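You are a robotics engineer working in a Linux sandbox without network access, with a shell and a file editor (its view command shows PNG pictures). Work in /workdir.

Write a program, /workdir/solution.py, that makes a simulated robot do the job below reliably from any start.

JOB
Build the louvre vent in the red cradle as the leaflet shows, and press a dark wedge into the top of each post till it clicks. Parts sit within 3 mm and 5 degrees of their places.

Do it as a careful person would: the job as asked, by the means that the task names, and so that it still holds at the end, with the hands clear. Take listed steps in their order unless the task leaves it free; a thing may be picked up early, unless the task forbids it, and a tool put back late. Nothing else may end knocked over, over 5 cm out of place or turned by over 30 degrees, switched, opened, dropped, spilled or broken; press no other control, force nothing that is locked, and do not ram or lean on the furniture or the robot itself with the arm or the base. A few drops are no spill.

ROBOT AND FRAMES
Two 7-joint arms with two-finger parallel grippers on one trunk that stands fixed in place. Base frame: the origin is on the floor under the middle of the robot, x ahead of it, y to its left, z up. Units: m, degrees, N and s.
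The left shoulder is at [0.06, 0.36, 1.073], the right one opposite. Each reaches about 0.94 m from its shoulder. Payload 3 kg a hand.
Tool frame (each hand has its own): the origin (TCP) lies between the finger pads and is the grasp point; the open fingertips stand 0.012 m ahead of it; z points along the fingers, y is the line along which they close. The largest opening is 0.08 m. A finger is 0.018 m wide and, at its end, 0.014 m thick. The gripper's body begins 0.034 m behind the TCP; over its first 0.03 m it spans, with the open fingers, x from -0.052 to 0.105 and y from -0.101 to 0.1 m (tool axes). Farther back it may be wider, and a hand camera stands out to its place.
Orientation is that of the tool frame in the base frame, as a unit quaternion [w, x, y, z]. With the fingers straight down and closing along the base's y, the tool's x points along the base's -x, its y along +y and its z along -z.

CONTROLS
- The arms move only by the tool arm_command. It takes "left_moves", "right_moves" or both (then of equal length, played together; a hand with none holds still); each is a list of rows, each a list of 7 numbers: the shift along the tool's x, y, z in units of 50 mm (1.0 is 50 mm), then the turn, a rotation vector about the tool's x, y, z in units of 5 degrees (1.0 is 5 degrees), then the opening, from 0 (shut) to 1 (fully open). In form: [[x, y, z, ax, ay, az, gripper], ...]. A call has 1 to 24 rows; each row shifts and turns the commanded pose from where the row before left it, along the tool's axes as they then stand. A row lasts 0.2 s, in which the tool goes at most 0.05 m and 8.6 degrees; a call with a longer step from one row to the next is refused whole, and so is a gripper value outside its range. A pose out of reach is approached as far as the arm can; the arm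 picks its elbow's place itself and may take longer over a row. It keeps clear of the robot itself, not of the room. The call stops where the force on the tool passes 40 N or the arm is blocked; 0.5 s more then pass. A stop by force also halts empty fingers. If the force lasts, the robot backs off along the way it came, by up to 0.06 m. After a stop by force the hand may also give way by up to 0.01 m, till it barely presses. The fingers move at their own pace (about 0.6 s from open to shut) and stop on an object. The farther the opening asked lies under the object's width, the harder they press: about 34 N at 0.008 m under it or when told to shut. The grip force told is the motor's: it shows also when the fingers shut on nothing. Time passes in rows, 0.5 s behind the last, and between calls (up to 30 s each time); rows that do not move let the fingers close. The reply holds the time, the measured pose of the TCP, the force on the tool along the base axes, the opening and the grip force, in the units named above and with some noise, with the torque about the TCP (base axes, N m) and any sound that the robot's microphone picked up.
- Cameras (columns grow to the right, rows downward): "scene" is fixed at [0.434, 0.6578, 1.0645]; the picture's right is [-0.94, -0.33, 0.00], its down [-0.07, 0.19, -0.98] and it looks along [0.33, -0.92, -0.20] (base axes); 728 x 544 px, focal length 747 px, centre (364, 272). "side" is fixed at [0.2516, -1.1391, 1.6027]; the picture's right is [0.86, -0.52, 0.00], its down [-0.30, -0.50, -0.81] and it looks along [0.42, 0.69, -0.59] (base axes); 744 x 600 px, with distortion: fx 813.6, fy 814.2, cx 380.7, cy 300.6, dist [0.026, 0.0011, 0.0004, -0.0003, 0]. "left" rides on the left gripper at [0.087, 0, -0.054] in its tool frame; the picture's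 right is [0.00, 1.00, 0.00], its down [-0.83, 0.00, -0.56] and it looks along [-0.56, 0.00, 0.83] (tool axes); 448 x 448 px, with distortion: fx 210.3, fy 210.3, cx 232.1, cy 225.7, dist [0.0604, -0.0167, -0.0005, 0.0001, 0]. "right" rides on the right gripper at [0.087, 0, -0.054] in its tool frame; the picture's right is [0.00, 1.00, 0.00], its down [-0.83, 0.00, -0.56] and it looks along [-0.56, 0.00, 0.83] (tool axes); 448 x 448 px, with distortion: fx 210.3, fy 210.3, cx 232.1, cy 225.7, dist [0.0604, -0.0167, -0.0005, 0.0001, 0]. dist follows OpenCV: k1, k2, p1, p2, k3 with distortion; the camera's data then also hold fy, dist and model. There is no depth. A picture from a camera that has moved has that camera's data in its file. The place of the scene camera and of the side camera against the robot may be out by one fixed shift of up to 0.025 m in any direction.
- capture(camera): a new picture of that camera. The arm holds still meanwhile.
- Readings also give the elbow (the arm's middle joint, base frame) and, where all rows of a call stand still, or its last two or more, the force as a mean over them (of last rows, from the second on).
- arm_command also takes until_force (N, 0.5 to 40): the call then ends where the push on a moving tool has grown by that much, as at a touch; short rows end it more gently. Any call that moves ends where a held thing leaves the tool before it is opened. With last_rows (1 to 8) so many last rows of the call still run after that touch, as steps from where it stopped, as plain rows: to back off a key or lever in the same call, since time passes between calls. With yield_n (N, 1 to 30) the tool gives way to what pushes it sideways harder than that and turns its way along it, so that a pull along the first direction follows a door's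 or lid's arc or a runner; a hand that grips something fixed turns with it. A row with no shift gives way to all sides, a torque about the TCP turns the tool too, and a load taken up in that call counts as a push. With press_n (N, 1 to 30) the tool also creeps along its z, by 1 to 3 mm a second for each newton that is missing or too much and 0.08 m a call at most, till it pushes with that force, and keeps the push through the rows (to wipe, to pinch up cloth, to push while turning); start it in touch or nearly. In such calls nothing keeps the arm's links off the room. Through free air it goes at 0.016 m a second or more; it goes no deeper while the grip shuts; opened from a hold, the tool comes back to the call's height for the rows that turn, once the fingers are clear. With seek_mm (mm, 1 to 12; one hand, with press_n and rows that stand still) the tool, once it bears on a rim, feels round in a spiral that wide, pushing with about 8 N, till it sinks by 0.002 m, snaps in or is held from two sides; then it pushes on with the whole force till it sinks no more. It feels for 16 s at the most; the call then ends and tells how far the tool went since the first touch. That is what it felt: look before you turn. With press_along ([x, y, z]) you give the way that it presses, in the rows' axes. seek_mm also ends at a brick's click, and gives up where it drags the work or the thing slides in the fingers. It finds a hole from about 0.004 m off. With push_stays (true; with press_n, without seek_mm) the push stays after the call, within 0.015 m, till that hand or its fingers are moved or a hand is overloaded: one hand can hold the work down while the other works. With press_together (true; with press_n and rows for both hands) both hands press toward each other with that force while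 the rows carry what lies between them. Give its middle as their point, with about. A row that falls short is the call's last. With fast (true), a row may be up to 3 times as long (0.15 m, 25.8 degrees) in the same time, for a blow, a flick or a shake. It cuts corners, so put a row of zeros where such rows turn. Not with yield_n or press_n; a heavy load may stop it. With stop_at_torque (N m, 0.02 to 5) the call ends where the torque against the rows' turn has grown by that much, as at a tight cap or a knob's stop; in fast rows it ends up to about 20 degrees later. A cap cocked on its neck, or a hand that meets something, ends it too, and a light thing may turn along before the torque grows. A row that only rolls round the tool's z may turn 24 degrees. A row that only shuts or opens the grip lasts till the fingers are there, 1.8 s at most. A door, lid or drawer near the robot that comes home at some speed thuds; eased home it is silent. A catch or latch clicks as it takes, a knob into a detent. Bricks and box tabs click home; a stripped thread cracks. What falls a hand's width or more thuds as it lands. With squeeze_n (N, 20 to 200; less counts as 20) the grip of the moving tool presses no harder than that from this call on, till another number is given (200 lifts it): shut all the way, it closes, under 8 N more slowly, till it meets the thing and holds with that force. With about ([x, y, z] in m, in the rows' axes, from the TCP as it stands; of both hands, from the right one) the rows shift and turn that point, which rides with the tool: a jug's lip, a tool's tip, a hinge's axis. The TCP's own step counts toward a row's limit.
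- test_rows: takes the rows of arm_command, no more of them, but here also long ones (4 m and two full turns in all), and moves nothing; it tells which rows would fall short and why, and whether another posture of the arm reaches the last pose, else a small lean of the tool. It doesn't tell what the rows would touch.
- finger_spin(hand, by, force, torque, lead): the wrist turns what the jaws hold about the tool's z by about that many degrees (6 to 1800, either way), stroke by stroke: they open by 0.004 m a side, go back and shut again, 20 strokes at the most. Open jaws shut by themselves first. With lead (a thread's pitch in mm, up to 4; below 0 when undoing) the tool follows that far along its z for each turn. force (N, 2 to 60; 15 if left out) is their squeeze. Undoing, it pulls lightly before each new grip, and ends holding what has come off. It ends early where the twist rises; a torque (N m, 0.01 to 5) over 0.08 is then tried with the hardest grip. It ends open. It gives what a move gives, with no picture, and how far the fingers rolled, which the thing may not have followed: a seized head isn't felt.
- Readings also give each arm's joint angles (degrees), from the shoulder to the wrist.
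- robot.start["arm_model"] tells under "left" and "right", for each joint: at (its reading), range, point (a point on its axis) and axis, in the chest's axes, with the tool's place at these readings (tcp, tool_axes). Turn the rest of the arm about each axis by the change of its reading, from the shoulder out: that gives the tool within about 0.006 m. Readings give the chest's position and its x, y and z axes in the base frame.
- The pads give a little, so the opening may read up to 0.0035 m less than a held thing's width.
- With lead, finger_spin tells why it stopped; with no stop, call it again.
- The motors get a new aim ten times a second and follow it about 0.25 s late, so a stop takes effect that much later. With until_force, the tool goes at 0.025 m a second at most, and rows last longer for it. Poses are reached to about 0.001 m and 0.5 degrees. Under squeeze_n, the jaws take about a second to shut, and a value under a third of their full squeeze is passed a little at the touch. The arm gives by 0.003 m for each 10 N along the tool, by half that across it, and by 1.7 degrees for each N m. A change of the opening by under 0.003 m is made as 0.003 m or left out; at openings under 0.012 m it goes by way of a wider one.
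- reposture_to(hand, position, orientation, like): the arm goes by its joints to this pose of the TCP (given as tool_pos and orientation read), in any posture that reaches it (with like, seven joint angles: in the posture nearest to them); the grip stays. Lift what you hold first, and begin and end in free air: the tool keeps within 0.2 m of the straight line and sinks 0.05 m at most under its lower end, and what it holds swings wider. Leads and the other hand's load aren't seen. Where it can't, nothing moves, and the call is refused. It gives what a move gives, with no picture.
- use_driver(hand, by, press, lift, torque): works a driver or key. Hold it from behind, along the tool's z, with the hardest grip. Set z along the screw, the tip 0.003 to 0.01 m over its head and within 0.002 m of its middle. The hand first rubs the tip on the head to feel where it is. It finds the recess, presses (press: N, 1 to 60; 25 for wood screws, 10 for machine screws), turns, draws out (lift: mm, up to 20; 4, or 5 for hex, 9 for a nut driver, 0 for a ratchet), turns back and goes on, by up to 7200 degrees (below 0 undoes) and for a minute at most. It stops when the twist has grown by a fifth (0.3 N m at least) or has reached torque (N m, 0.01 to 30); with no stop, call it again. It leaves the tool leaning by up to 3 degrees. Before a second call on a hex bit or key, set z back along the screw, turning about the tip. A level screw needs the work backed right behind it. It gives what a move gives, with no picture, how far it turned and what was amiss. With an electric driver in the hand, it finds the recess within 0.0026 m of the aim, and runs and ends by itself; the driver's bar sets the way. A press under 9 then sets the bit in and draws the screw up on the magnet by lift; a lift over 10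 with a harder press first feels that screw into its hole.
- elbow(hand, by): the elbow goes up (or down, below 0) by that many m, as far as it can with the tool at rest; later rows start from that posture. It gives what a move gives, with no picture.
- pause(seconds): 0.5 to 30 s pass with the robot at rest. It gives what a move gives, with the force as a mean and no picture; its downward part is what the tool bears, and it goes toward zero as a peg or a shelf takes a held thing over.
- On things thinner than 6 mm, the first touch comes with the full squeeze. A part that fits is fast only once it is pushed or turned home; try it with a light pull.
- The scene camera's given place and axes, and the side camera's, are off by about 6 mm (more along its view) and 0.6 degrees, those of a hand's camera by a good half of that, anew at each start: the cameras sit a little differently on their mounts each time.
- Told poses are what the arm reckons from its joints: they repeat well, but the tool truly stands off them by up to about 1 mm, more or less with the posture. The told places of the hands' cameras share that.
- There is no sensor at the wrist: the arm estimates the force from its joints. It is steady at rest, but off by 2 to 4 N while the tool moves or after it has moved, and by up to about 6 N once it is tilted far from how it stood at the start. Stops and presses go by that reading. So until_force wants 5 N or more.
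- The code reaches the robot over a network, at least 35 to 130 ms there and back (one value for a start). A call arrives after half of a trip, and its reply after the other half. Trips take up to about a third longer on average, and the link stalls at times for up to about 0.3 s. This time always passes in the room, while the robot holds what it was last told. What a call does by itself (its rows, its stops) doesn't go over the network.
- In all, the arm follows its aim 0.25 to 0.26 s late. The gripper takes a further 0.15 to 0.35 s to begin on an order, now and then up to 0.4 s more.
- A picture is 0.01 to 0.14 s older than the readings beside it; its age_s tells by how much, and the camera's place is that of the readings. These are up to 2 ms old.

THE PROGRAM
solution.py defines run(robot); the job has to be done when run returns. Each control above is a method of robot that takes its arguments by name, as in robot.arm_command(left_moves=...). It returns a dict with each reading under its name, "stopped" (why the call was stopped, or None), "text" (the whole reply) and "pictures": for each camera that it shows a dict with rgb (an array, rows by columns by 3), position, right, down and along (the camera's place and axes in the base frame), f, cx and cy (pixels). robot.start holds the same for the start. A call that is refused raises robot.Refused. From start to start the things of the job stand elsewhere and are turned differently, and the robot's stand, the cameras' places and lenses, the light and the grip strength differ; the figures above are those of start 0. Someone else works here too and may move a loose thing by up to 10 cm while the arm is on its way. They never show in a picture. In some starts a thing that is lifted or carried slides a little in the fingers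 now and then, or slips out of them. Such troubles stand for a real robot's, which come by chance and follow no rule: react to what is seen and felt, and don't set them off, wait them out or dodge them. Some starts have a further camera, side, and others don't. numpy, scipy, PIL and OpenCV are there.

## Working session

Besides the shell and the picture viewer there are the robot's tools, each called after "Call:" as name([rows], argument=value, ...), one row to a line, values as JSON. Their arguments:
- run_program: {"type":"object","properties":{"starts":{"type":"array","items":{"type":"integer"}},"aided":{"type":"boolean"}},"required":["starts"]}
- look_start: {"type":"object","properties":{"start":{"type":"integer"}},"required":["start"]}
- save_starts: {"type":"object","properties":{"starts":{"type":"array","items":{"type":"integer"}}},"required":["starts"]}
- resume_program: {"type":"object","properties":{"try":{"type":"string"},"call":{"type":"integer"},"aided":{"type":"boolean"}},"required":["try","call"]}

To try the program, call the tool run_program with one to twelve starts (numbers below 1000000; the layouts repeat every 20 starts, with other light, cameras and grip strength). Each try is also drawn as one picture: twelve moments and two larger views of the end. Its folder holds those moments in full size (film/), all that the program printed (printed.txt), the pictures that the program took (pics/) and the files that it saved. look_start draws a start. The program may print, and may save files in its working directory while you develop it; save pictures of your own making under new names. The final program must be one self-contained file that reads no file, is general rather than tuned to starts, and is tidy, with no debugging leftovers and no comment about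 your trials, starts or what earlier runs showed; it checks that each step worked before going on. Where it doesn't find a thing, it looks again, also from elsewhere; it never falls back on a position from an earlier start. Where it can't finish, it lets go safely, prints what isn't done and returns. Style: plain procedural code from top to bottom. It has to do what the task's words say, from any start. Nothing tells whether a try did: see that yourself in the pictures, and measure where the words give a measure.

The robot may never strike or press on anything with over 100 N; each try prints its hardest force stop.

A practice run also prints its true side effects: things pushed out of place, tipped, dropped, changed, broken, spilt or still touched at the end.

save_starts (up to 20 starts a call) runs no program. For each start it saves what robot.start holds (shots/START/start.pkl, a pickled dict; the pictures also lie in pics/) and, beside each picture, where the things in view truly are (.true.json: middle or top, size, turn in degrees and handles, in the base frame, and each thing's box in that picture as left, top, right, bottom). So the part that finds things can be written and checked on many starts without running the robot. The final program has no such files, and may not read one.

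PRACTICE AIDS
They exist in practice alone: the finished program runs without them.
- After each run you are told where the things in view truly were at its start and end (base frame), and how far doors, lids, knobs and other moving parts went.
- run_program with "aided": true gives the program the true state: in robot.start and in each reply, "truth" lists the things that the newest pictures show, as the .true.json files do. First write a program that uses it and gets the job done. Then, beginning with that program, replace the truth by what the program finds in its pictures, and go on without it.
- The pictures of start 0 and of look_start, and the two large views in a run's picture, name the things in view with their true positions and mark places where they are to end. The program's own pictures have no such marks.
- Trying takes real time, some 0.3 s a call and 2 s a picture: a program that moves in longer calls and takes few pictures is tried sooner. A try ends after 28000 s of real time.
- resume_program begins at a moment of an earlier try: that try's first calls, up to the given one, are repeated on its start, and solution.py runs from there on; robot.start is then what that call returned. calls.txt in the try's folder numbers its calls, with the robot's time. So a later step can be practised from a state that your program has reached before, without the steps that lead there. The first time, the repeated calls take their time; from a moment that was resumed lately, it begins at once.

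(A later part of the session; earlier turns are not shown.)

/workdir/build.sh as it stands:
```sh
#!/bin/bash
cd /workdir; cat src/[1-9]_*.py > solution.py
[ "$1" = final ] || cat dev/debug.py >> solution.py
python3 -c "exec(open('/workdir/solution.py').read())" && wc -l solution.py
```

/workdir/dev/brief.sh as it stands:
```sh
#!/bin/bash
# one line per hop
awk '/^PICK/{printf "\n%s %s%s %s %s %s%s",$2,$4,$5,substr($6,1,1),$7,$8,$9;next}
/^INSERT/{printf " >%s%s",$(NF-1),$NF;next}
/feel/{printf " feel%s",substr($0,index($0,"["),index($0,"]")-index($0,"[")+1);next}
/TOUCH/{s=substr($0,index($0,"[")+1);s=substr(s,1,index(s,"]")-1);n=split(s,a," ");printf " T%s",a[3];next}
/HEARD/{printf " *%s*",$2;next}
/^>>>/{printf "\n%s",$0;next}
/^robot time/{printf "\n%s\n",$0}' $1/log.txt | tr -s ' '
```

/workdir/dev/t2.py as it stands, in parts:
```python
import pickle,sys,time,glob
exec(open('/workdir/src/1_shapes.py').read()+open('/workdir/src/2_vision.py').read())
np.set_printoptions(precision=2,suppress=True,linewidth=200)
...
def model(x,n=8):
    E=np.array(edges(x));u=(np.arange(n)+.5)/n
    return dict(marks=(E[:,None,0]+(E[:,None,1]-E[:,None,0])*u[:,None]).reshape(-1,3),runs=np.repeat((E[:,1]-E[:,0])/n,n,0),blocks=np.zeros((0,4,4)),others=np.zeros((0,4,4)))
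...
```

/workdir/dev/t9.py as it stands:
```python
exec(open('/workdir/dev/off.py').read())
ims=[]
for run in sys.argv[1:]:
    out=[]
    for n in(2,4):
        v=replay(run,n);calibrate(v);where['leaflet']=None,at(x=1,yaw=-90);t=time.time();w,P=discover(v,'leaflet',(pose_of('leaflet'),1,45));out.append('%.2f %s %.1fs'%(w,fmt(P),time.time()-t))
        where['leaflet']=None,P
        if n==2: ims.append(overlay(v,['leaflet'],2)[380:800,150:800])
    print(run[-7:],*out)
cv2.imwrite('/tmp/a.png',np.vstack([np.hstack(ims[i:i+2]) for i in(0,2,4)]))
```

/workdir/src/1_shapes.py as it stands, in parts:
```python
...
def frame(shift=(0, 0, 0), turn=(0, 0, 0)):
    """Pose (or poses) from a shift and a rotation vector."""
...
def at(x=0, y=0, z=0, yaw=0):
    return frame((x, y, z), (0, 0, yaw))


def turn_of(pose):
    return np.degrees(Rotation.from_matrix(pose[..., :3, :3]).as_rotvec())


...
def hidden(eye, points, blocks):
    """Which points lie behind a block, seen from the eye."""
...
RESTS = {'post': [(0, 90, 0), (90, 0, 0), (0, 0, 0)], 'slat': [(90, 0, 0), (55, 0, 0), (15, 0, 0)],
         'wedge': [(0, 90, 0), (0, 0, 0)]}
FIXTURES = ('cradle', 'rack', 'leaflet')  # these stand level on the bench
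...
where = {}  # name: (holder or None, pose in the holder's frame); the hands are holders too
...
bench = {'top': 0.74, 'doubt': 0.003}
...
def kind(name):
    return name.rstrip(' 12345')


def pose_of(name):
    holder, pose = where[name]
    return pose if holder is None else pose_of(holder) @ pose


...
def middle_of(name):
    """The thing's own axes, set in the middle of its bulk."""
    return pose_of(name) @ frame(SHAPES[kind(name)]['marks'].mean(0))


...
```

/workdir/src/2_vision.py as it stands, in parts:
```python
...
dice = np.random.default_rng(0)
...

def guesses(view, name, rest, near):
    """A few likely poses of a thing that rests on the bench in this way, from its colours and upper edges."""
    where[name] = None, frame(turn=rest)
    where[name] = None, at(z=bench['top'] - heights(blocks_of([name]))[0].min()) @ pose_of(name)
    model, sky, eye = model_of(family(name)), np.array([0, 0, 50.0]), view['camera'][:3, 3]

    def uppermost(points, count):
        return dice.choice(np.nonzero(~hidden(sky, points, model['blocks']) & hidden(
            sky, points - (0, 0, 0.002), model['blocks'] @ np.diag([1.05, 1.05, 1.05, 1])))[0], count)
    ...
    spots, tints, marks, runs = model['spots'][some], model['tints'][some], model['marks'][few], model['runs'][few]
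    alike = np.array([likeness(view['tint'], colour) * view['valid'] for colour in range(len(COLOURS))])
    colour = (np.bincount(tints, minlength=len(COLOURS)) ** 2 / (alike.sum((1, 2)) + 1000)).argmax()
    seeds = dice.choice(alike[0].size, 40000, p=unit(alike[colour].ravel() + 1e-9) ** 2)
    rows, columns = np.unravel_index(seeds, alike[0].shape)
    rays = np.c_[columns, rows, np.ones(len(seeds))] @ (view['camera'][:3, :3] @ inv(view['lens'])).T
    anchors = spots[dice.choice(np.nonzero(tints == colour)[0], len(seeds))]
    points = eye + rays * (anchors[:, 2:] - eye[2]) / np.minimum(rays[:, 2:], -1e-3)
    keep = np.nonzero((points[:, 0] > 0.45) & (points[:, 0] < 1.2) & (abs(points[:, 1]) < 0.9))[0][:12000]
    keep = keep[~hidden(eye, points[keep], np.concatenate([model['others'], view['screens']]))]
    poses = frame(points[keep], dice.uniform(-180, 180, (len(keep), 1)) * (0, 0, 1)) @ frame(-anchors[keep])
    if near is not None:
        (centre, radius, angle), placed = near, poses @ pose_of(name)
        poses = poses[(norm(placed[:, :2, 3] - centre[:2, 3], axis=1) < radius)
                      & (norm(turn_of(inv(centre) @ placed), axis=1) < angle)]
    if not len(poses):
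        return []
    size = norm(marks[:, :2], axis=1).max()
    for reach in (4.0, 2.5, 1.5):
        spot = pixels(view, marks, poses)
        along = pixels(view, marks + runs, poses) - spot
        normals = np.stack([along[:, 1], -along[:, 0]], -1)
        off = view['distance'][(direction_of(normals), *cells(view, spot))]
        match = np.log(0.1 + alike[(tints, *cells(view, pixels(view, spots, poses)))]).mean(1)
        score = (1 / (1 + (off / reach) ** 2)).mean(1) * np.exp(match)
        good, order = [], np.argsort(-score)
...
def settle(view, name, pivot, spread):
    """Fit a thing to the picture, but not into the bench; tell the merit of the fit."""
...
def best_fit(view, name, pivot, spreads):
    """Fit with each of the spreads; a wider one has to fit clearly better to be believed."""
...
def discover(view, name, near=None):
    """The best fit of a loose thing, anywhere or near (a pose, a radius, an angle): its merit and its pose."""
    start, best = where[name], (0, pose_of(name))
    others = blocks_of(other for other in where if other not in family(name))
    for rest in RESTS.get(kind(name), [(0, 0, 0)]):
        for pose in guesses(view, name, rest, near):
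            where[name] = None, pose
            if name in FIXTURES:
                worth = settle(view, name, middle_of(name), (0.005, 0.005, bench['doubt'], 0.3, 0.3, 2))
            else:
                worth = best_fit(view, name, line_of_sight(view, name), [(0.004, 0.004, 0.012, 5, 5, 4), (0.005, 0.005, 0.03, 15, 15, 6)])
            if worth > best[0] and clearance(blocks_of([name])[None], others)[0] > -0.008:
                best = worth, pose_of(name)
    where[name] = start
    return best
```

View /tmp/a.png

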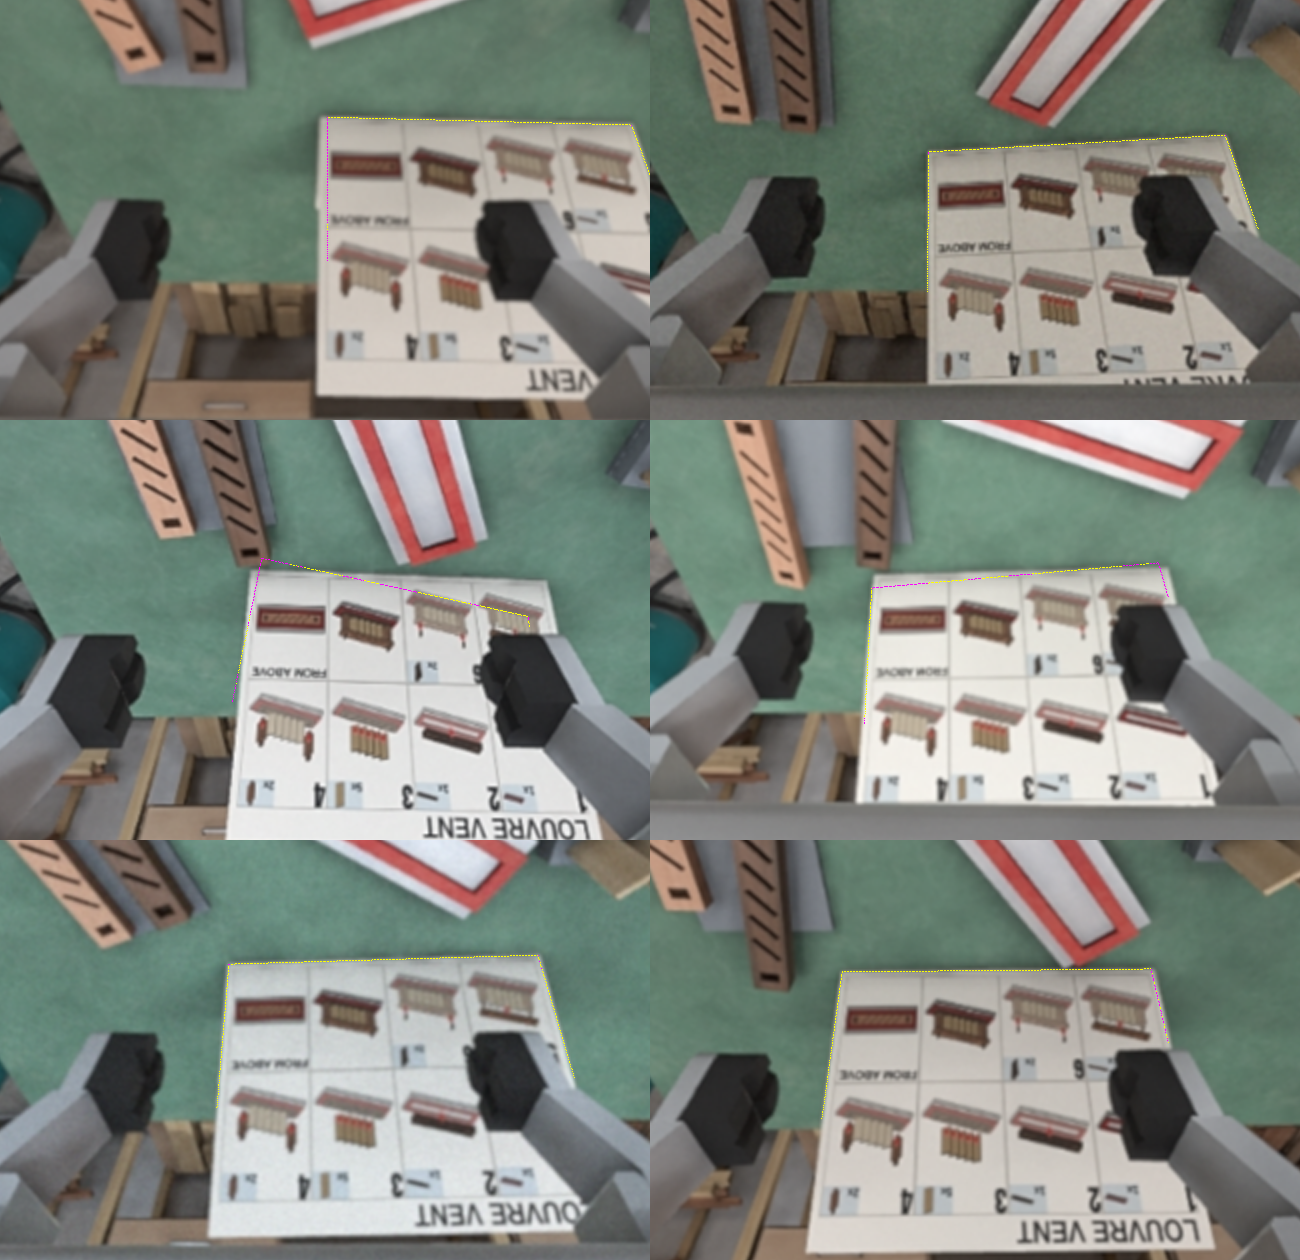

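```bash
cd /workdir; python3 - <<'E'
p='src/2_vision.py';s=open(p).read()
s=s.replace("def guesses(view, name, rest, near):","def guesses(view, name, rest, centre, radius, angle):")
a=s.index("    keep = np.nonzero((points[:, 0] > 0.45)");b=s.index("    size = norm(marks[:, :2], axis=1).max()")
s=s[:a]+"""    poses = frame(points, dice.uniform(-angle, angle, (len(seeds), 1)) * (0, 0, 1)) @ frame(-anchors)
    keep = (points[:, 0] > 0.45) & (points[:, 0] < 1.25) & (norm((poses @ pose_of(name) - centre)[:, :2, 3], axis=1) < radius)
    keep = np.nonzero(keep)[0][:12000]
    poses = poses[keep[~hidden(eye, points[keep], np.concatenate([model['others'], view['screens']]))]]
    if not len(poses):
        return []
"""+s[b:]
s=s.replace("""    for rest in RESTS.get(kind(name), [(0, 0, 0)]):
        for pose in guesses(view, name, rest, near):
            where[name] = None, pose
            if name in FIXTURES:
                worth = settle(view, name, middle_of(name), (0.005, 0.005, bench['doubt'], 0.3, 0.3, 2))
""","""    for rest in [turn_of(near[0])] if near else RESTS.get(kind(name), [(0, 0, 0)]):
        for pose in guesses(view, name, rest, *near or (at(x=0.8), 0.9, 180)):
            where[name] = None, pose
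            if name in FIXTURES:
                worth = best_fit(view, name, middle_of(name), [(r, r, bench['doubt'], 0.3, 0.3, 400 * r) for r in (0.005, 0.015)])
""")
open(p,'w').write(s)
E
python3 dev/t9.py runs/009*; cat dev/t4.py
```

```text
start22 0.81 [0.9468 -0.0859 0.7395|0.1 0.1 -91.5] 0.7s 0.72 [0.9474 -0.0883 0.7423|-0.1 -0.1 -91.9] 0.7s
start23 0.92 [0.9988 -0.1462 0.7405|-0.0 -0.0 -85.8] 0.7s 0.85 [1.0044 -0.1440 0.7415|-0.0 -0.0 -86.0] 0.7s
start25 0.92 [1.0100 -0.1799 0.7413|-0.0 0.0 -93.0] 0.7s 0.85 [1.0070 -0.1771 0.7419|-0.1 -0.0 -93.4] 0.9s
start28 0.91 [1.0087 -0.2200 0.7427|-0.0 0.0 -87.6] 0.7s 0.53 [1.0105 -0.1972 0.7398|0.0 0.0 -87.5] 0.7s
start32 0.93 [0.9464 -0.2058 0.7414|-0.1 -0.0 -88.3] 0.8s 0.62 [1.2050 -0.2857 0.7398|-0.0 -0.0 -94.7] 0.8s
start36 0.92 [0.9610 -0.2465 0.7440|0.0 0.0 -89.6] 0.8s 0.45 [1.1535 -0.2538 0.7416|0.0 -0.0 -70.8] 0.7s
exec(open('/workdir/dev/off.py').read())
ims=[]
for s in map(int,sys.argv[1:]):
    st=pickle.load(open(f'/workdir/shots/{s}/start.pkl','rb'));setup(st);lying=world_from(truth_of(s));true={n:pose_of(n) for n in where};setup(st)
    V={h:develop(st['pictures'][h],h) for h in hands}
    for v in V.values(): calibrate(v)
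    line='%d '%s;t=time.time()
    for n in('cradle','leaflet','rack','top rail','bottom rail'):
        if n=='rack':
            where[n]=None,np.eye(4)
            for i,seat in enumerate(SEATS['rack','slat'][0]): where[f'slat {i+1}']='rack',seat
        r=[discover(v,n) for v in V.values()];q,P=max(r,key=lambda x:x[0]);where[n]=None,P
        D=inv(true.get(n,P))@P;line+='%s %.2f/%.2f %3.0fmm %4.0f | '%(n[:4],r[0][0],r[1][0],norm(D[:3,3])*1e3,turn_of(D)[2]%(360 if n in('rack','leaflet') else 180))
    for i,seat in enumerate(SEATS['rack','post'][0]):
        n=f'post {i+1}';where[n]='rack',seat;q=max(merit(v,n) for v in V.values());line+='%s%.2f '%('+' if n in true else '-',q)
        if n not in true: del where[n]
    for i in range(len(lying)+1):
        n=f'post {i+3}';r=[discover(v,n) for v in V.values()];q,P=max(r,key=lambda x:x[0]);where[n]=None,P
        line+='L%.2f %.0fmm '%(q,min([norm(moved(P,np.array([0,0,.0605]))-t_['centre']) for t_ in lying]+[9])*1e3)
    print(line,'%.1fs'%(time.time()-t));ims.append(np.hstack([overlay(v,where,1)[100:400] for v in V.values()]))
cv2.imwrite('/tmp/a.png',np.vstack([np.hstack(ims[i:i+2]) for i in range(0,min(len(ims)-1,8),2)]))
```

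```bash
cd /workdir; ./build.sh
```

```text
1347 solution.py
```

Call:
run_program(starts=[36,48])

```text
start 36: the program ran to its end; ended at 429 s after 225 calls; force stops 0; side effects: none; picture: runs/010_start36/film.png
truly, at the start (base frame, m): red vent cradle middle [0.779, -0.212, 0.755], turned 37.0 degrees; dark bottom rail middle [0.825, -0.521, 0.762], turned 170.0 degrees; light top rail middle [0.702, -0.605, 0.759], turned -3.0 degrees; pale slat middle [0.764, 0.158, 0.804], turned -48.0 degrees; pale slat middle [0.761, 0.114, 0.804], turned -48.0 degrees; pale slat middle [0.758, 0.07, 0.804], turned -48.0 degrees; pale slat middle [0.756, 0.027, 0.804], turned -48.0 degrees; pale slat middle [0.753, -0.017, 0.804], turned -48.0 degrees; tenoned post middle [0.684, 0.165, 0.812], turned -93.0 degrees; tenoned post middle [0.673, -0.015, 0.812], turned -93.0 degrees; dark wedge middle [0.68, 0.1, 0.773], turned -93.0 degrees; dark wedge middle [0.677, 0.05, 0.773], turned -93.0 degrees; orange work shirt middle [0.723, 0.43, 0.751], its own corners (two of the hem, then the upper outer ends) [[0.88, 0.476, 0.748], [0.88, 0.384, 0.75], [0.778, 0.33, 0.75], [0.778, 0.531, 0.75]], the middle of its top edge [0.906, 0.43, 0.742], 29% lying open; slat rack middle [0.718, 0.073, 0.754], turned -93.0 degrees; vent rail board middle [0.738, -0.536, 0.744], turned -91.0 degrees
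truly, at the end (base frame, m): red vent cradle middle [0.779, -0.212, 0.755], turned 37.0 degrees; dark bottom rail middle [0.779, -0.212, 0.773], turned -143.0 degrees; light top rail middle [0.779, -0.212, 0.876], turned 37.0 degrees; pale slat middle [0.725, -0.253, 0.825], turned 82.0 degrees; pale slat middle [0.752, -0.232, 0.825], turned -98.0 degrees; pale slat middle [0.806, -0.191, 0.825], turned -98.0 degrees; pale slat middle [0.779, -0.212, 0.825], turned -98.0 degrees; pale slat middle [0.833, -0.171, 0.825], turned -98.0 degrees; tenoned post middle [0.869, -0.143, 0.829], turned -143.0 degrees; tenoned post middle [0.689, -0.28, 0.829], turned -143.0 degrees; dark wedge middle [0.689, -0.28, 0.892], turned -143.0 degrees; dark wedge middle [0.869, -0.143, 0.892], turned -143.0 degrees; orange work shirt middle [0.723, 0.43, 0.751], its own corners (two of the hem, then the upper outer ends) [[0.88, 0.476, 0.748], [0.88, 0.384, 0.75], [0.778, 0.33, 0.75], [0.778, 0.531, 0.75]], the middle of its top edge [0.906, 0.43, 0.742], 29% lying open; vent rail board middle [0.738, -0.536, 0.744], turned -91.0 degrees
the top rail has slipped out of the fingers
The vent is built.

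start 48: the program ran to its end; ended at 354 s after 204 calls; force stops 0; side effects: none; picture: runs/010_start48/film.png
truly, at the start (base frame, m): red vent cradle middle [0.758, -0.16, 0.755], turned 71.0 degrees; dark bottom rail middle [0.836, -0.406, 0.762], turned 173.0 degrees; light top rail middle [0.882, -0.54, 0.758], turned -2.0 degrees; pale slat middle [0.814, 0.257, 0.804], turned -45.0 degrees; pale slat middle [0.814, 0.213, 0.804], turned -45.0 degrees; pale slat middle [0.813, 0.169, 0.804], turned -45.0 degrees; pale slat middle [0.813, 0.125, 0.804], turned -45.0 degrees; pale slat middle [0.813, 0.081, 0.804], turned -45.0 degrees; tenoned post middle [0.631, 0.137, 0.753], turned -179.0 degrees; tenoned post middle [0.733, 0.079, 0.812], turned -90.0 degrees; dark wedge middle [0.733, 0.194, 0.773], turned -90.0 degrees; dark wedge middle [0.733, 0.144, 0.773], turned -90.0 degrees; slat rack middle [0.773, 0.169, 0.754], turned -90.0 degrees; orange work shirt middle [0.773, 0.53, 0.751], its own corners (two of the hem, then the upper outer ends) [[0.931, 0.575, 0.748], [0.931, 0.483, 0.75], [0.828, 0.43, 0.75], [0.828, 0.63, 0.75]], the middle of its top edge [0.956, 0.53, 0.742], 29% lying open
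truly, at the end (base frame, m): red vent cradle middle [0.758, -0.16, 0.755], turned 71.0 degrees; dark bottom rail middle [0.758, -0.16, 0.773], turned -109.0 degrees; light top rail middle [0.882, -0.541, 0.758], turned -2.0 degrees; pale slat middle [0.735, -0.224, 0.825], turned -64.0 degrees; pale slat middle [0.746, -0.192, 0.825], turned -64.0 degrees; pale slat middle [0.758, -0.16, 0.825], turned -64.0 degrees; pale slat middle [0.78, -0.096, 0.825], turned -64.0 degrees; pale slat middle [0.769, -0.128, 0.825], turned -64.0 degrees; tenoned post middle [0.72, -0.267, 0.829], turned 71.0 degrees; tenoned post middle [0.795, -0.053, 0.829], turned -109.0 degrees; dark wedge middle [0.733, 0.194, 0.773], turned -90.0 degrees; dark wedge middle [0.733, 0.144, 0.773], turned -90.0 degrees; orange work shirt middle [0.773, 0.53, 0.751], its own corners (two of the hem, then the upper outer ends) [[0.931, 0.575, 0.748], [0.931, 0.483, 0.75], [0.828, 0.43, 0.75], [0.828, 0.63, 0.75]], the middle of its top edge [0.956, 0.53, 0.742], 29% lying open
no arm can bring the top rail to its seat
no arm can bring the top rail to its seat
no arm can bring the top rail to its seat
no arm can bring the top rail to its seat
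no arm can bring the top rail to its seat
no arm can bring the top rail to its seat
no arm can bring the top rail to its seat
Not done: no arm can bring the top rail to its seat
```

```bash
cd /workdir; for r in runs/010*; do dev/brief.sh $r; done
```

```text
9 bottomrail r w44 lean-8 >('cradle',0) T10.5 feel[-1.9 -1.3 -6.4]
28 slat5 r w40 lean-12 >rail',0) T16.3 feel[ 0.3 0.1 -13.5]
44 slat3 r w40 lean12 >rail',1) T3.1
60 slat4 r w40 lean12 >rail',2) T16.1 feel[ -1.3 -0.5 -13.6]
76 slat2 r w40 lean-20 >rail',3) T17.6 feel[ -1.6 -1.4 -13.2]
93 slat1 l w40 lean-12 >('rack',4)
110 slat1 r w40 lean0 >rail',4) T3.2
126 post1 r w22 lean-20 >rail',0) T4.6
145 post2 r w44 lean0 >rail',1) T4.2
160 toprail r w44 lean0 >rail',0)
>>> the top rail has slipped out of the fingers
173 toprail r w44 lean0 >rail',0)
190 wedge2 r w20 lean-20 >rail',1) T5.2 *snap* T22.7
207 wedge1 r w20 lean0 >rail',0) T16.1 *snap* feel[ 0.1 -0.6 -12.3]
>>> The vent is built.
robot time 429 real 701 cpu 108 calls 225

9 bottomrail r w44 lean0 >('cradle',0) T4.4
27 slat1 l w6 lean-36 >rail',0) T3.5
43 slat2 l w6 lean-36 >rail',1)
58 slat3 l w6 lean-36 >rail',2)
73 slat5 r w40 lean-28 >rail',3) T3.6
89 slat4 l w40 lean12 >('rack',0)
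105 slat4 l w6 lean-28 >rail',4) T2.5
120 post2 r w22 lean-12 >rail',1) T4.8
136 post1 l w44 lean-90
147 post1 r w44 lean0 >rail',0) T4.
>>> no arm can bring the top rail to its seat
>>> no arm can bring the top rail to its seat
>>> no arm can bring the top rail to its seat
>>> no arm can bring the top rail to its seat
>>> no arm can bring the top rail to its seat
>>> no arm can bring the top rail to its seat
>>> no arm can bring the top rail to its seat
>>> Not done: no arm can bring the top rail to its seat
robot time 354 real 504 cpu 103 calls 204
```

```bash
cd /workdir && ls . src dev runs && wc -l src/* && cat src/1_shapes.py
```

```text
.:
build.sh
dev
dump.py
pics
runs
shots
solution.py
src
start0

dev:
base0.py
brief.sh
debug.py
e1.py
e2.py
e3.py
e4.py
k1.py
m1.py
m2.py
m3.py
meas.py
mont.py
off.py
t1.py
t2.py
t3.py
t4.py
t5.py
t6.py
t7.py
t8.py
t9.py

runs:
002_start4
003_start0
004_start1
005_start1
007_start1
008_start1
009_start22
009_start23
009_start25
009_start28
009_start32
009_start36
010_start36
010_start48

src:
1_shapes.py
2_vision.py
3_plan.py
4_move.py
5_track.py
6_job.py
  270 src/1_shapes.py
  302 src/2_vision.py
  174 src/3_plan.py
  140 src/4_move.py
  169 src/5_track.py
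  216 src/6_job.py
 1271 total
"""Build the louvre vent in the red cradle and wedge its posts.

Things are found by fitting their edges to pictures from the hand cameras. Each part is
carried from seat to seat, by way of a free seat or the other hand where one grip won't do.
Poses are 4 x 4 matrices, lengths are in metres and angles in degrees.
"""
import itertools

import cv2
import numpy as np
from numpy.linalg import inv, norm
from scipy.spatial.transform import Rotation


class Trouble(Exception):
    """A step did not work."""


# ---------------------------------------------------------------- geometry

def frame(shift=(0, 0, 0), turn=(0, 0, 0)):
    """Pose (or poses) from a shift and a rotation vector."""
    shift, turn = np.broadcast_arrays(np.asarray(shift, float), np.asarray(turn, float))
    pose = np.zeros(shift.shape[:-1] + (4, 4))
    pose[..., :3, :3] = Rotation.from_rotvec(np.radians(turn)).as_matrix()
    pose[..., :3, 3] = shift
    pose[..., 3, 3] = 1
    return pose


def at(x=0, y=0, z=0, yaw=0):
    return frame((x, y, z), (0, 0, yaw))


def turn_of(pose):
    return np.degrees(Rotation.from_matrix(pose[..., :3, :3]).as_rotvec())


def moved(pose, points):
    return points @ pose[:3, :3].T + pose[:3, 3]


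def unit(vectors):
    return vectors / (norm(vectors, axis=-1, keepdims=True) + 1e-12)


def dot(a, b):
    return (a * b).sum(-1, keepdims=True)


def aimed(point, direction):
    """A pose at the point with its z along the direction."""
    pose = frame(point)
    pose[:3, :3] = Rotation.align_vectors([direction], [(0, 0, 1)])[0].as_matrix()
    return pose


def block(length, width, bottom, top, x=0, y=0):
    """A block is the matrix that maps the cube from -1 to 1 onto it."""
    return at(x, y, (bottom + top) / 2) @ np.diag([length / 2, width / 2, (top - bottom) / 2, 1])


def heights(blocks):
    """Lowest and highest z of each block."""
    half = abs(blocks[..., 2, :3]).sum(-1)
    return blocks[..., 2, 3] - half, blocks[..., 2, 3] + half


def clearance(bodies, obstacles):
    """Least gap between each body (a set of blocks) and the obstacles; below 0 they overlap."""
    least = np.full(len(bodies), 0.05)
    own, other = bodies[:, :, None], obstacles[None, None]
    spans = abs(own[..., :3, :3]).sum(-1) + abs(other[..., :3, :3]).sum(-1)
    body, i, j = np.nonzero((abs(own[..., :3, 3] - other[..., :3, 3]) < spans + 0.05).all(-1))
    a, b = bodies[body, i], obstacles[j]
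    sides = np.concatenate([a[:, :3, :3], b[:, :3, :3]], 2)
    edges = unit(sides.transpose(0, 2, 1))
    crossed = np.cross(edges[:, :3, None], edges[:, None, 3:]).reshape(-1, 9, 3)
    axes = unit(np.concatenate([edges, crossed + 1e-6], 1))
    apart = abs(axes @ (a - b)[:, :3, 3:])[..., 0] - abs(axes @ sides).sum(-1)
    np.minimum.at(least, body, apart.max(1))
    return least


def hidden(eye, points, blocks):
    """Which points lie behind a block, seen from the eye."""
    size = norm(blocks[:, :3, :3], axis=1)
    axes = blocks[:, :3, :3] / size[:, None]
    start = (eye - blocks[:, None, :3, 3]) @ axes
    ray = (points - eye) @ axes + 1e-12
    a, b = (-size[:, None] + 0.0003 - start) / ray, (size[:, None] - 0.0003 - start) / ray
    enter, leave = np.minimum(a, b).max(2), np.maximum(a, b).min(2)
    return ((enter < leave) & (enter < 1) & (leave > 0)).any(0)


# ---------------------------------------------------------------- the things of the job
# Each shape has its origin in the middle of its foot, with x along a rail.

CORNERS = np.array([[1, 1], [-1, 1], [-1, -1], [1, -1]]) / 2


def ring(length, width, z, pose=np.eye(4)):
    corners = moved(pose, np.c_[CORNERS * (length, width), [z] * 4])
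    return [(corners[i], corners[i - 1]) for i in range(4)]


def uprights(length, width, bottom, top):
    return [((x, y, bottom), (x, y, top)) for x, y in CORNERS * (length, width)]


def cage(length, width, bottom, top):
    return ring(length, width, bottom) + ring(length, width, top) + uprights(length, width, bottom, top)


def marks_of(edges):
    """Closely spaced marks on the edges, and the run of edge that each stands for."""
    marks, runs = [], []
    for a, b in np.array(edges, float):
        count = max(1, round(norm(b - a) / 0.002))
        marks += [a + (b - a) * (i + 0.5) / count for i in range(count)]
        runs += [(b - a) / count] * count
    return np.array(marks), np.array(runs)


def shape(edges, blocks, colours):
    """Marks on the edges, blocks for the bulk, and coloured spots on the blocks' faces."""
    marks, runs = marks_of(edges)
    spots, tints = [], []
    for body, colour in zip(blocks, colours):
        cells = np.clip(norm(body[:3, :3], axis=0) // 0.005, 1, 8)
        for axis, side in itertools.product(range(3), (-1, 1)):
            grid = [[side] if k == axis else (np.arange(n) * 2 + 1) / n - 1 for k, n in enumerate(cells)]
            face = moved(body, np.array(list(itertools.product(*grid))))
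            spots += list(face)
            tints += [list(COLOURS).index(colour)] * len(face)
    return {'marks': marks, 'runs': runs, 'blocks': np.array(blocks), 'spots': np.array(spots), 'tints': np.array(tints)}


# Log red/green, log blue/green and log brightness, each less that of the bench's green; then their spreads.
COLOURS = {
    'red': ((1.00, 0.10, -0.20), (0.16, 0.07, 0.40)),
    'white': ((0.24, 0.12, 0.25), (0.06, 0.05, 0.40)),
    'grey': ((0.20, 0.16, -0.30), (0.05, 0.04, 0.40)),
    'walnut': ((0.44, -0.01, -0.60), (0.07, 0.06, 0.30)),
    'beech': ((0.50, -0.05, 0.00), (0.06, 0.05, 0.35)),
    'pale': ((0.36, -0.08, -0.10), (0.05, 0.05, 0.40)),
}

SLOTS = [at(0.034 * i, yaw=45) for i in range(-2, 3)]
MORTISES = [at(-0.113), at(0.113)]
RACK_SLOTS = [at(0.044 * i, 0.04, yaw=45) for i in range(-2, 3)]
RACK_MORTISES = [at(-0.09, -0.04), at(0.09, -0.04)]
RACK_NOTCHES = [at(-0.025, -0.04), at(0.025, -0.04)]
LEAN = frame(turn=(-27, 0, 0))


def holes(length, width, z, poses):
    return [edge for pose in poses for edge in ring(length, width, z, pose)]


SHAPES = {
    'cradle': shape(
        cage(0.31, 0.12, 0, 0.02) + ring(0.308, 0.084, 0.03) + ring(0.308, 0.084, 0.02)[1::2] + ring(0.272, 0.045, 0.02),
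        [block(0.31, 0.12, 0, 0.02)] + [block(0.308, 0.0185, 0.02, 0.0295, y=y) for y in (-0.0327, 0.0327)]
        + [block(0.017, 0.047, 0.02, 0.0295, x=x) for x in (-0.1455, 0.1455)],
        ['white'] + ['red'] * 4),
    'rack': shape(
        ring(0.236, 0.136, 0.029) + uprights(0.236, 0.136, 0.009, 0.029) + ring(0.24, 0.14, 0)
        + holes(0.0412, 0.007, 0.0285, RACK_SLOTS) + holes(0.0148, 0.0227, 0.0285, RACK_MORTISES)
        + holes(0.0052, 0.021, 0.0285, RACK_NOTCHES),
        [block(0.236, 0.136, 0, 0.0285)], ['grey']),
    'bottom rail': shape(
        cage(0.27, 0.044, 0, 0.026) + holes(0.04, 0.0061, 0.0247, SLOTS) + holes(0.0144, 0.0218, 0.0247, MORTISES),
        [block(0.27, 0.044, 0, 0.0247)], ['walnut']),
    'top rail': shape(
        cage(0.27, 0.044, 0, 0.02) + holes(0.0406, 0.0066, 0.02, SLOTS) + holes(0.0144, 0.0224, 0.02, MORTISES),
        [block(0.27, 0.044, 0, 0.02)], ['beech']),
    'slat': shape(cage(0.04, 0.006, 0.0004, 0.1096), [block(0.04, 0.006, 0, 0.11)], ['pale']),
    'post': shape(
        cage(0.026, 0.044, 0.017, 0.097) + ring(0.0132, 0.0212, 0.0004) + uprights(0.014, 0.022, 0, 0.017)
        + ring(0.0132, 0.0212, 0.1206)[::2] + uprights(0.014, 0.022, 0.097, 0.121)
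        + uprights(0.0044, 0.022, 0.107, 0.121),
        [block(0.026, 0.044, 0.017, 0.097), block(0.014, 0.022, 0, 0.12)], ['beech', 'beech']),
    'wedge': shape(
        ring(0.0066, 0.02, 0.032) + ring(0.0024, 0.02, 0)
        + [((x * 0.0024, y * 0.02, 0), (x * 0.0066, y * 0.02, 0.032)) for x, y in CORNERS],
        [block(0.0026, 0.02, 0, 0.016), block(0.0046, 0.02, 0.016, 0.032)], ['walnut', 'walnut']),
    'leaflet': shape(
        np.delete(ring(0.42, 0.18, 0, LEAN @ at(z=0.09) @ frame(turn=(90, 0, 0))), 1, 0),
        [LEAN @ block(0.42, 0.002, 0, 0.18, y=0.001), LEAN @ block(0.42, 0.002, 0.18, 0.297, y=0.001)], ['white']),
}

# For a holder and a kind of part: the seats, and how deep the part goes in.
SEATS = {
    ('cradle', 'bottom rail'): ([at(z=0.02)], 0.010),
    ('bottom rail', 'slat'): ([at(z=0.010) @ hole for hole in SLOTS], 0.016),
    ('bottom rail', 'post'): ([at(z=0.009) @ hole for hole in MORTISES], 0.017),
    ('bottom rail', 'top rail'): ([at(z=0.106)], 0.024),
    ('top rail', 'wedge'): ([at(z=0.010) @ hole for hole in MORTISES], 0.014),
    ('rack', 'slat'): ([at(z=0.009) @ hole for hole in RACK_SLOTS], 0.020),
    ('rack', 'post'): ([at(z=0.012) @ hole for hole in RACK_MORTISES], 0.017),
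    ('rack', 'wedge'): ([at(z=0.017) @ hole for hole in RACK_NOTCHES], 0.012),
}

# The ways in which a part can lie loose; all else stands as it is drawn.
RESTS = {'post': [(0, 90, 0), (90, 0, 0), (0, 0, 0)], 'slat': [(90, 0, 0), (55, 0, 0), (15, 0, 0)],
         'wedge': [(0, 90, 0), (0, 0, 0)]}
FIXTURES = ('cradle', 'rack', 'leaflet')  # these stand level on the bench

# Both fingers in the tool frame, for each opening in millimetres, and the rest of the hand.
FINGER = np.array([block(0.018, 0.014, -0.0065, 0.012, y=0.007), block(0.022, 0.022, -0.036, -0.023, y=0.015),
                   frame((0, 0.0175, -0.0145), (32, 0, 0)) @ block(0.02, 0.008, -0.012, 0.012)])
FINGERS = [np.concatenate([at(yaw=yaw) @ at(y=opening / 2000) @ FINGER for yaw in (0, 180)]) for opening in range(84)]
HAND_BLOCKS = np.array([
    block(0.05, 0.206, -0.06, -0.035), block(0.064, 0.206, -0.13, -0.06),
    block(0.028, 0.06, -0.10, -0.06, x=-0.042), block(0.12, 0.12, -0.27, -0.12),
    block(0.05, 0.02, -0.11, -0.06, x=0.055), block(0.048, 0.04, -0.088, -0.042, x=0.094)])

# The outlines of the black pads as a hand's camera sees them, with the fingers fully open.
PAD_EDGES = np.array([
    ((9.4, 41.0, 9.2), (9.4, 48.3, 9.2)), ((9.4, 48.8, -4.0), (9.4, 48.8, 8.2)), ((9.4, 53.6, -4.0), (9.4, 53.6, 8.2)),
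    ((8.4, 48.8, -5.0), (-8.6, 48.5, -5.0)), ((-9.6, 41.5, -5.0), (-9.6, 48.3, -5.0))]) / 1000


# ---------------------------------------------------------------- where things are

where = {}  # name: (holder or None, pose in the holder's frame); the hands are holders too
hands = {}  # name: its last readings and its camera's calibration
bench = {'top': 0.74, 'doubt': 0.003}
lost = set()  # things that have to be looked for
setbacks = []  # (hand, tool pose) where a grip or an insertion failed
sounds = []  # all that the microphone has heard
clicked = set()  # wedges that were pressed home


def kind(name):
    return name.rstrip(' 12345')


def pose_of(name):
    holder, pose = where[name]
    return pose if holder is None else pose_of(holder) @ pose


def root_of(name):
    holder = where[name][0]
    return name if holder is None else root_of(holder)


def family(name):
    """The thing and all that it holds."""
    return [name] + [member for other in where if where[other][0] == name for member in family(other)]


def put(name, holder, pose):
    where[name] = holder, pose if holder is None else inv(pose_of(holder)) @ pose


def middle_of(name):
    """The thing's own axes, set in the middle of its bulk."""
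    return pose_of(name) @ frame(SHAPES[kind(name)]['marks'].mean(0))


def blocks_of(names):
    blocks = [pose_of(name) @ SHAPES[kind(name)]['blocks'] for name in names if name not in hands]
    return np.concatenate(blocks + [np.zeros((0, 4, 4))])


def hand_blocks(hand):
    return pose_of(hand) @ np.concatenate([FINGERS[max(0, round(hands[hand]['opening'] * 1000))], HAND_BLOCKS])
```

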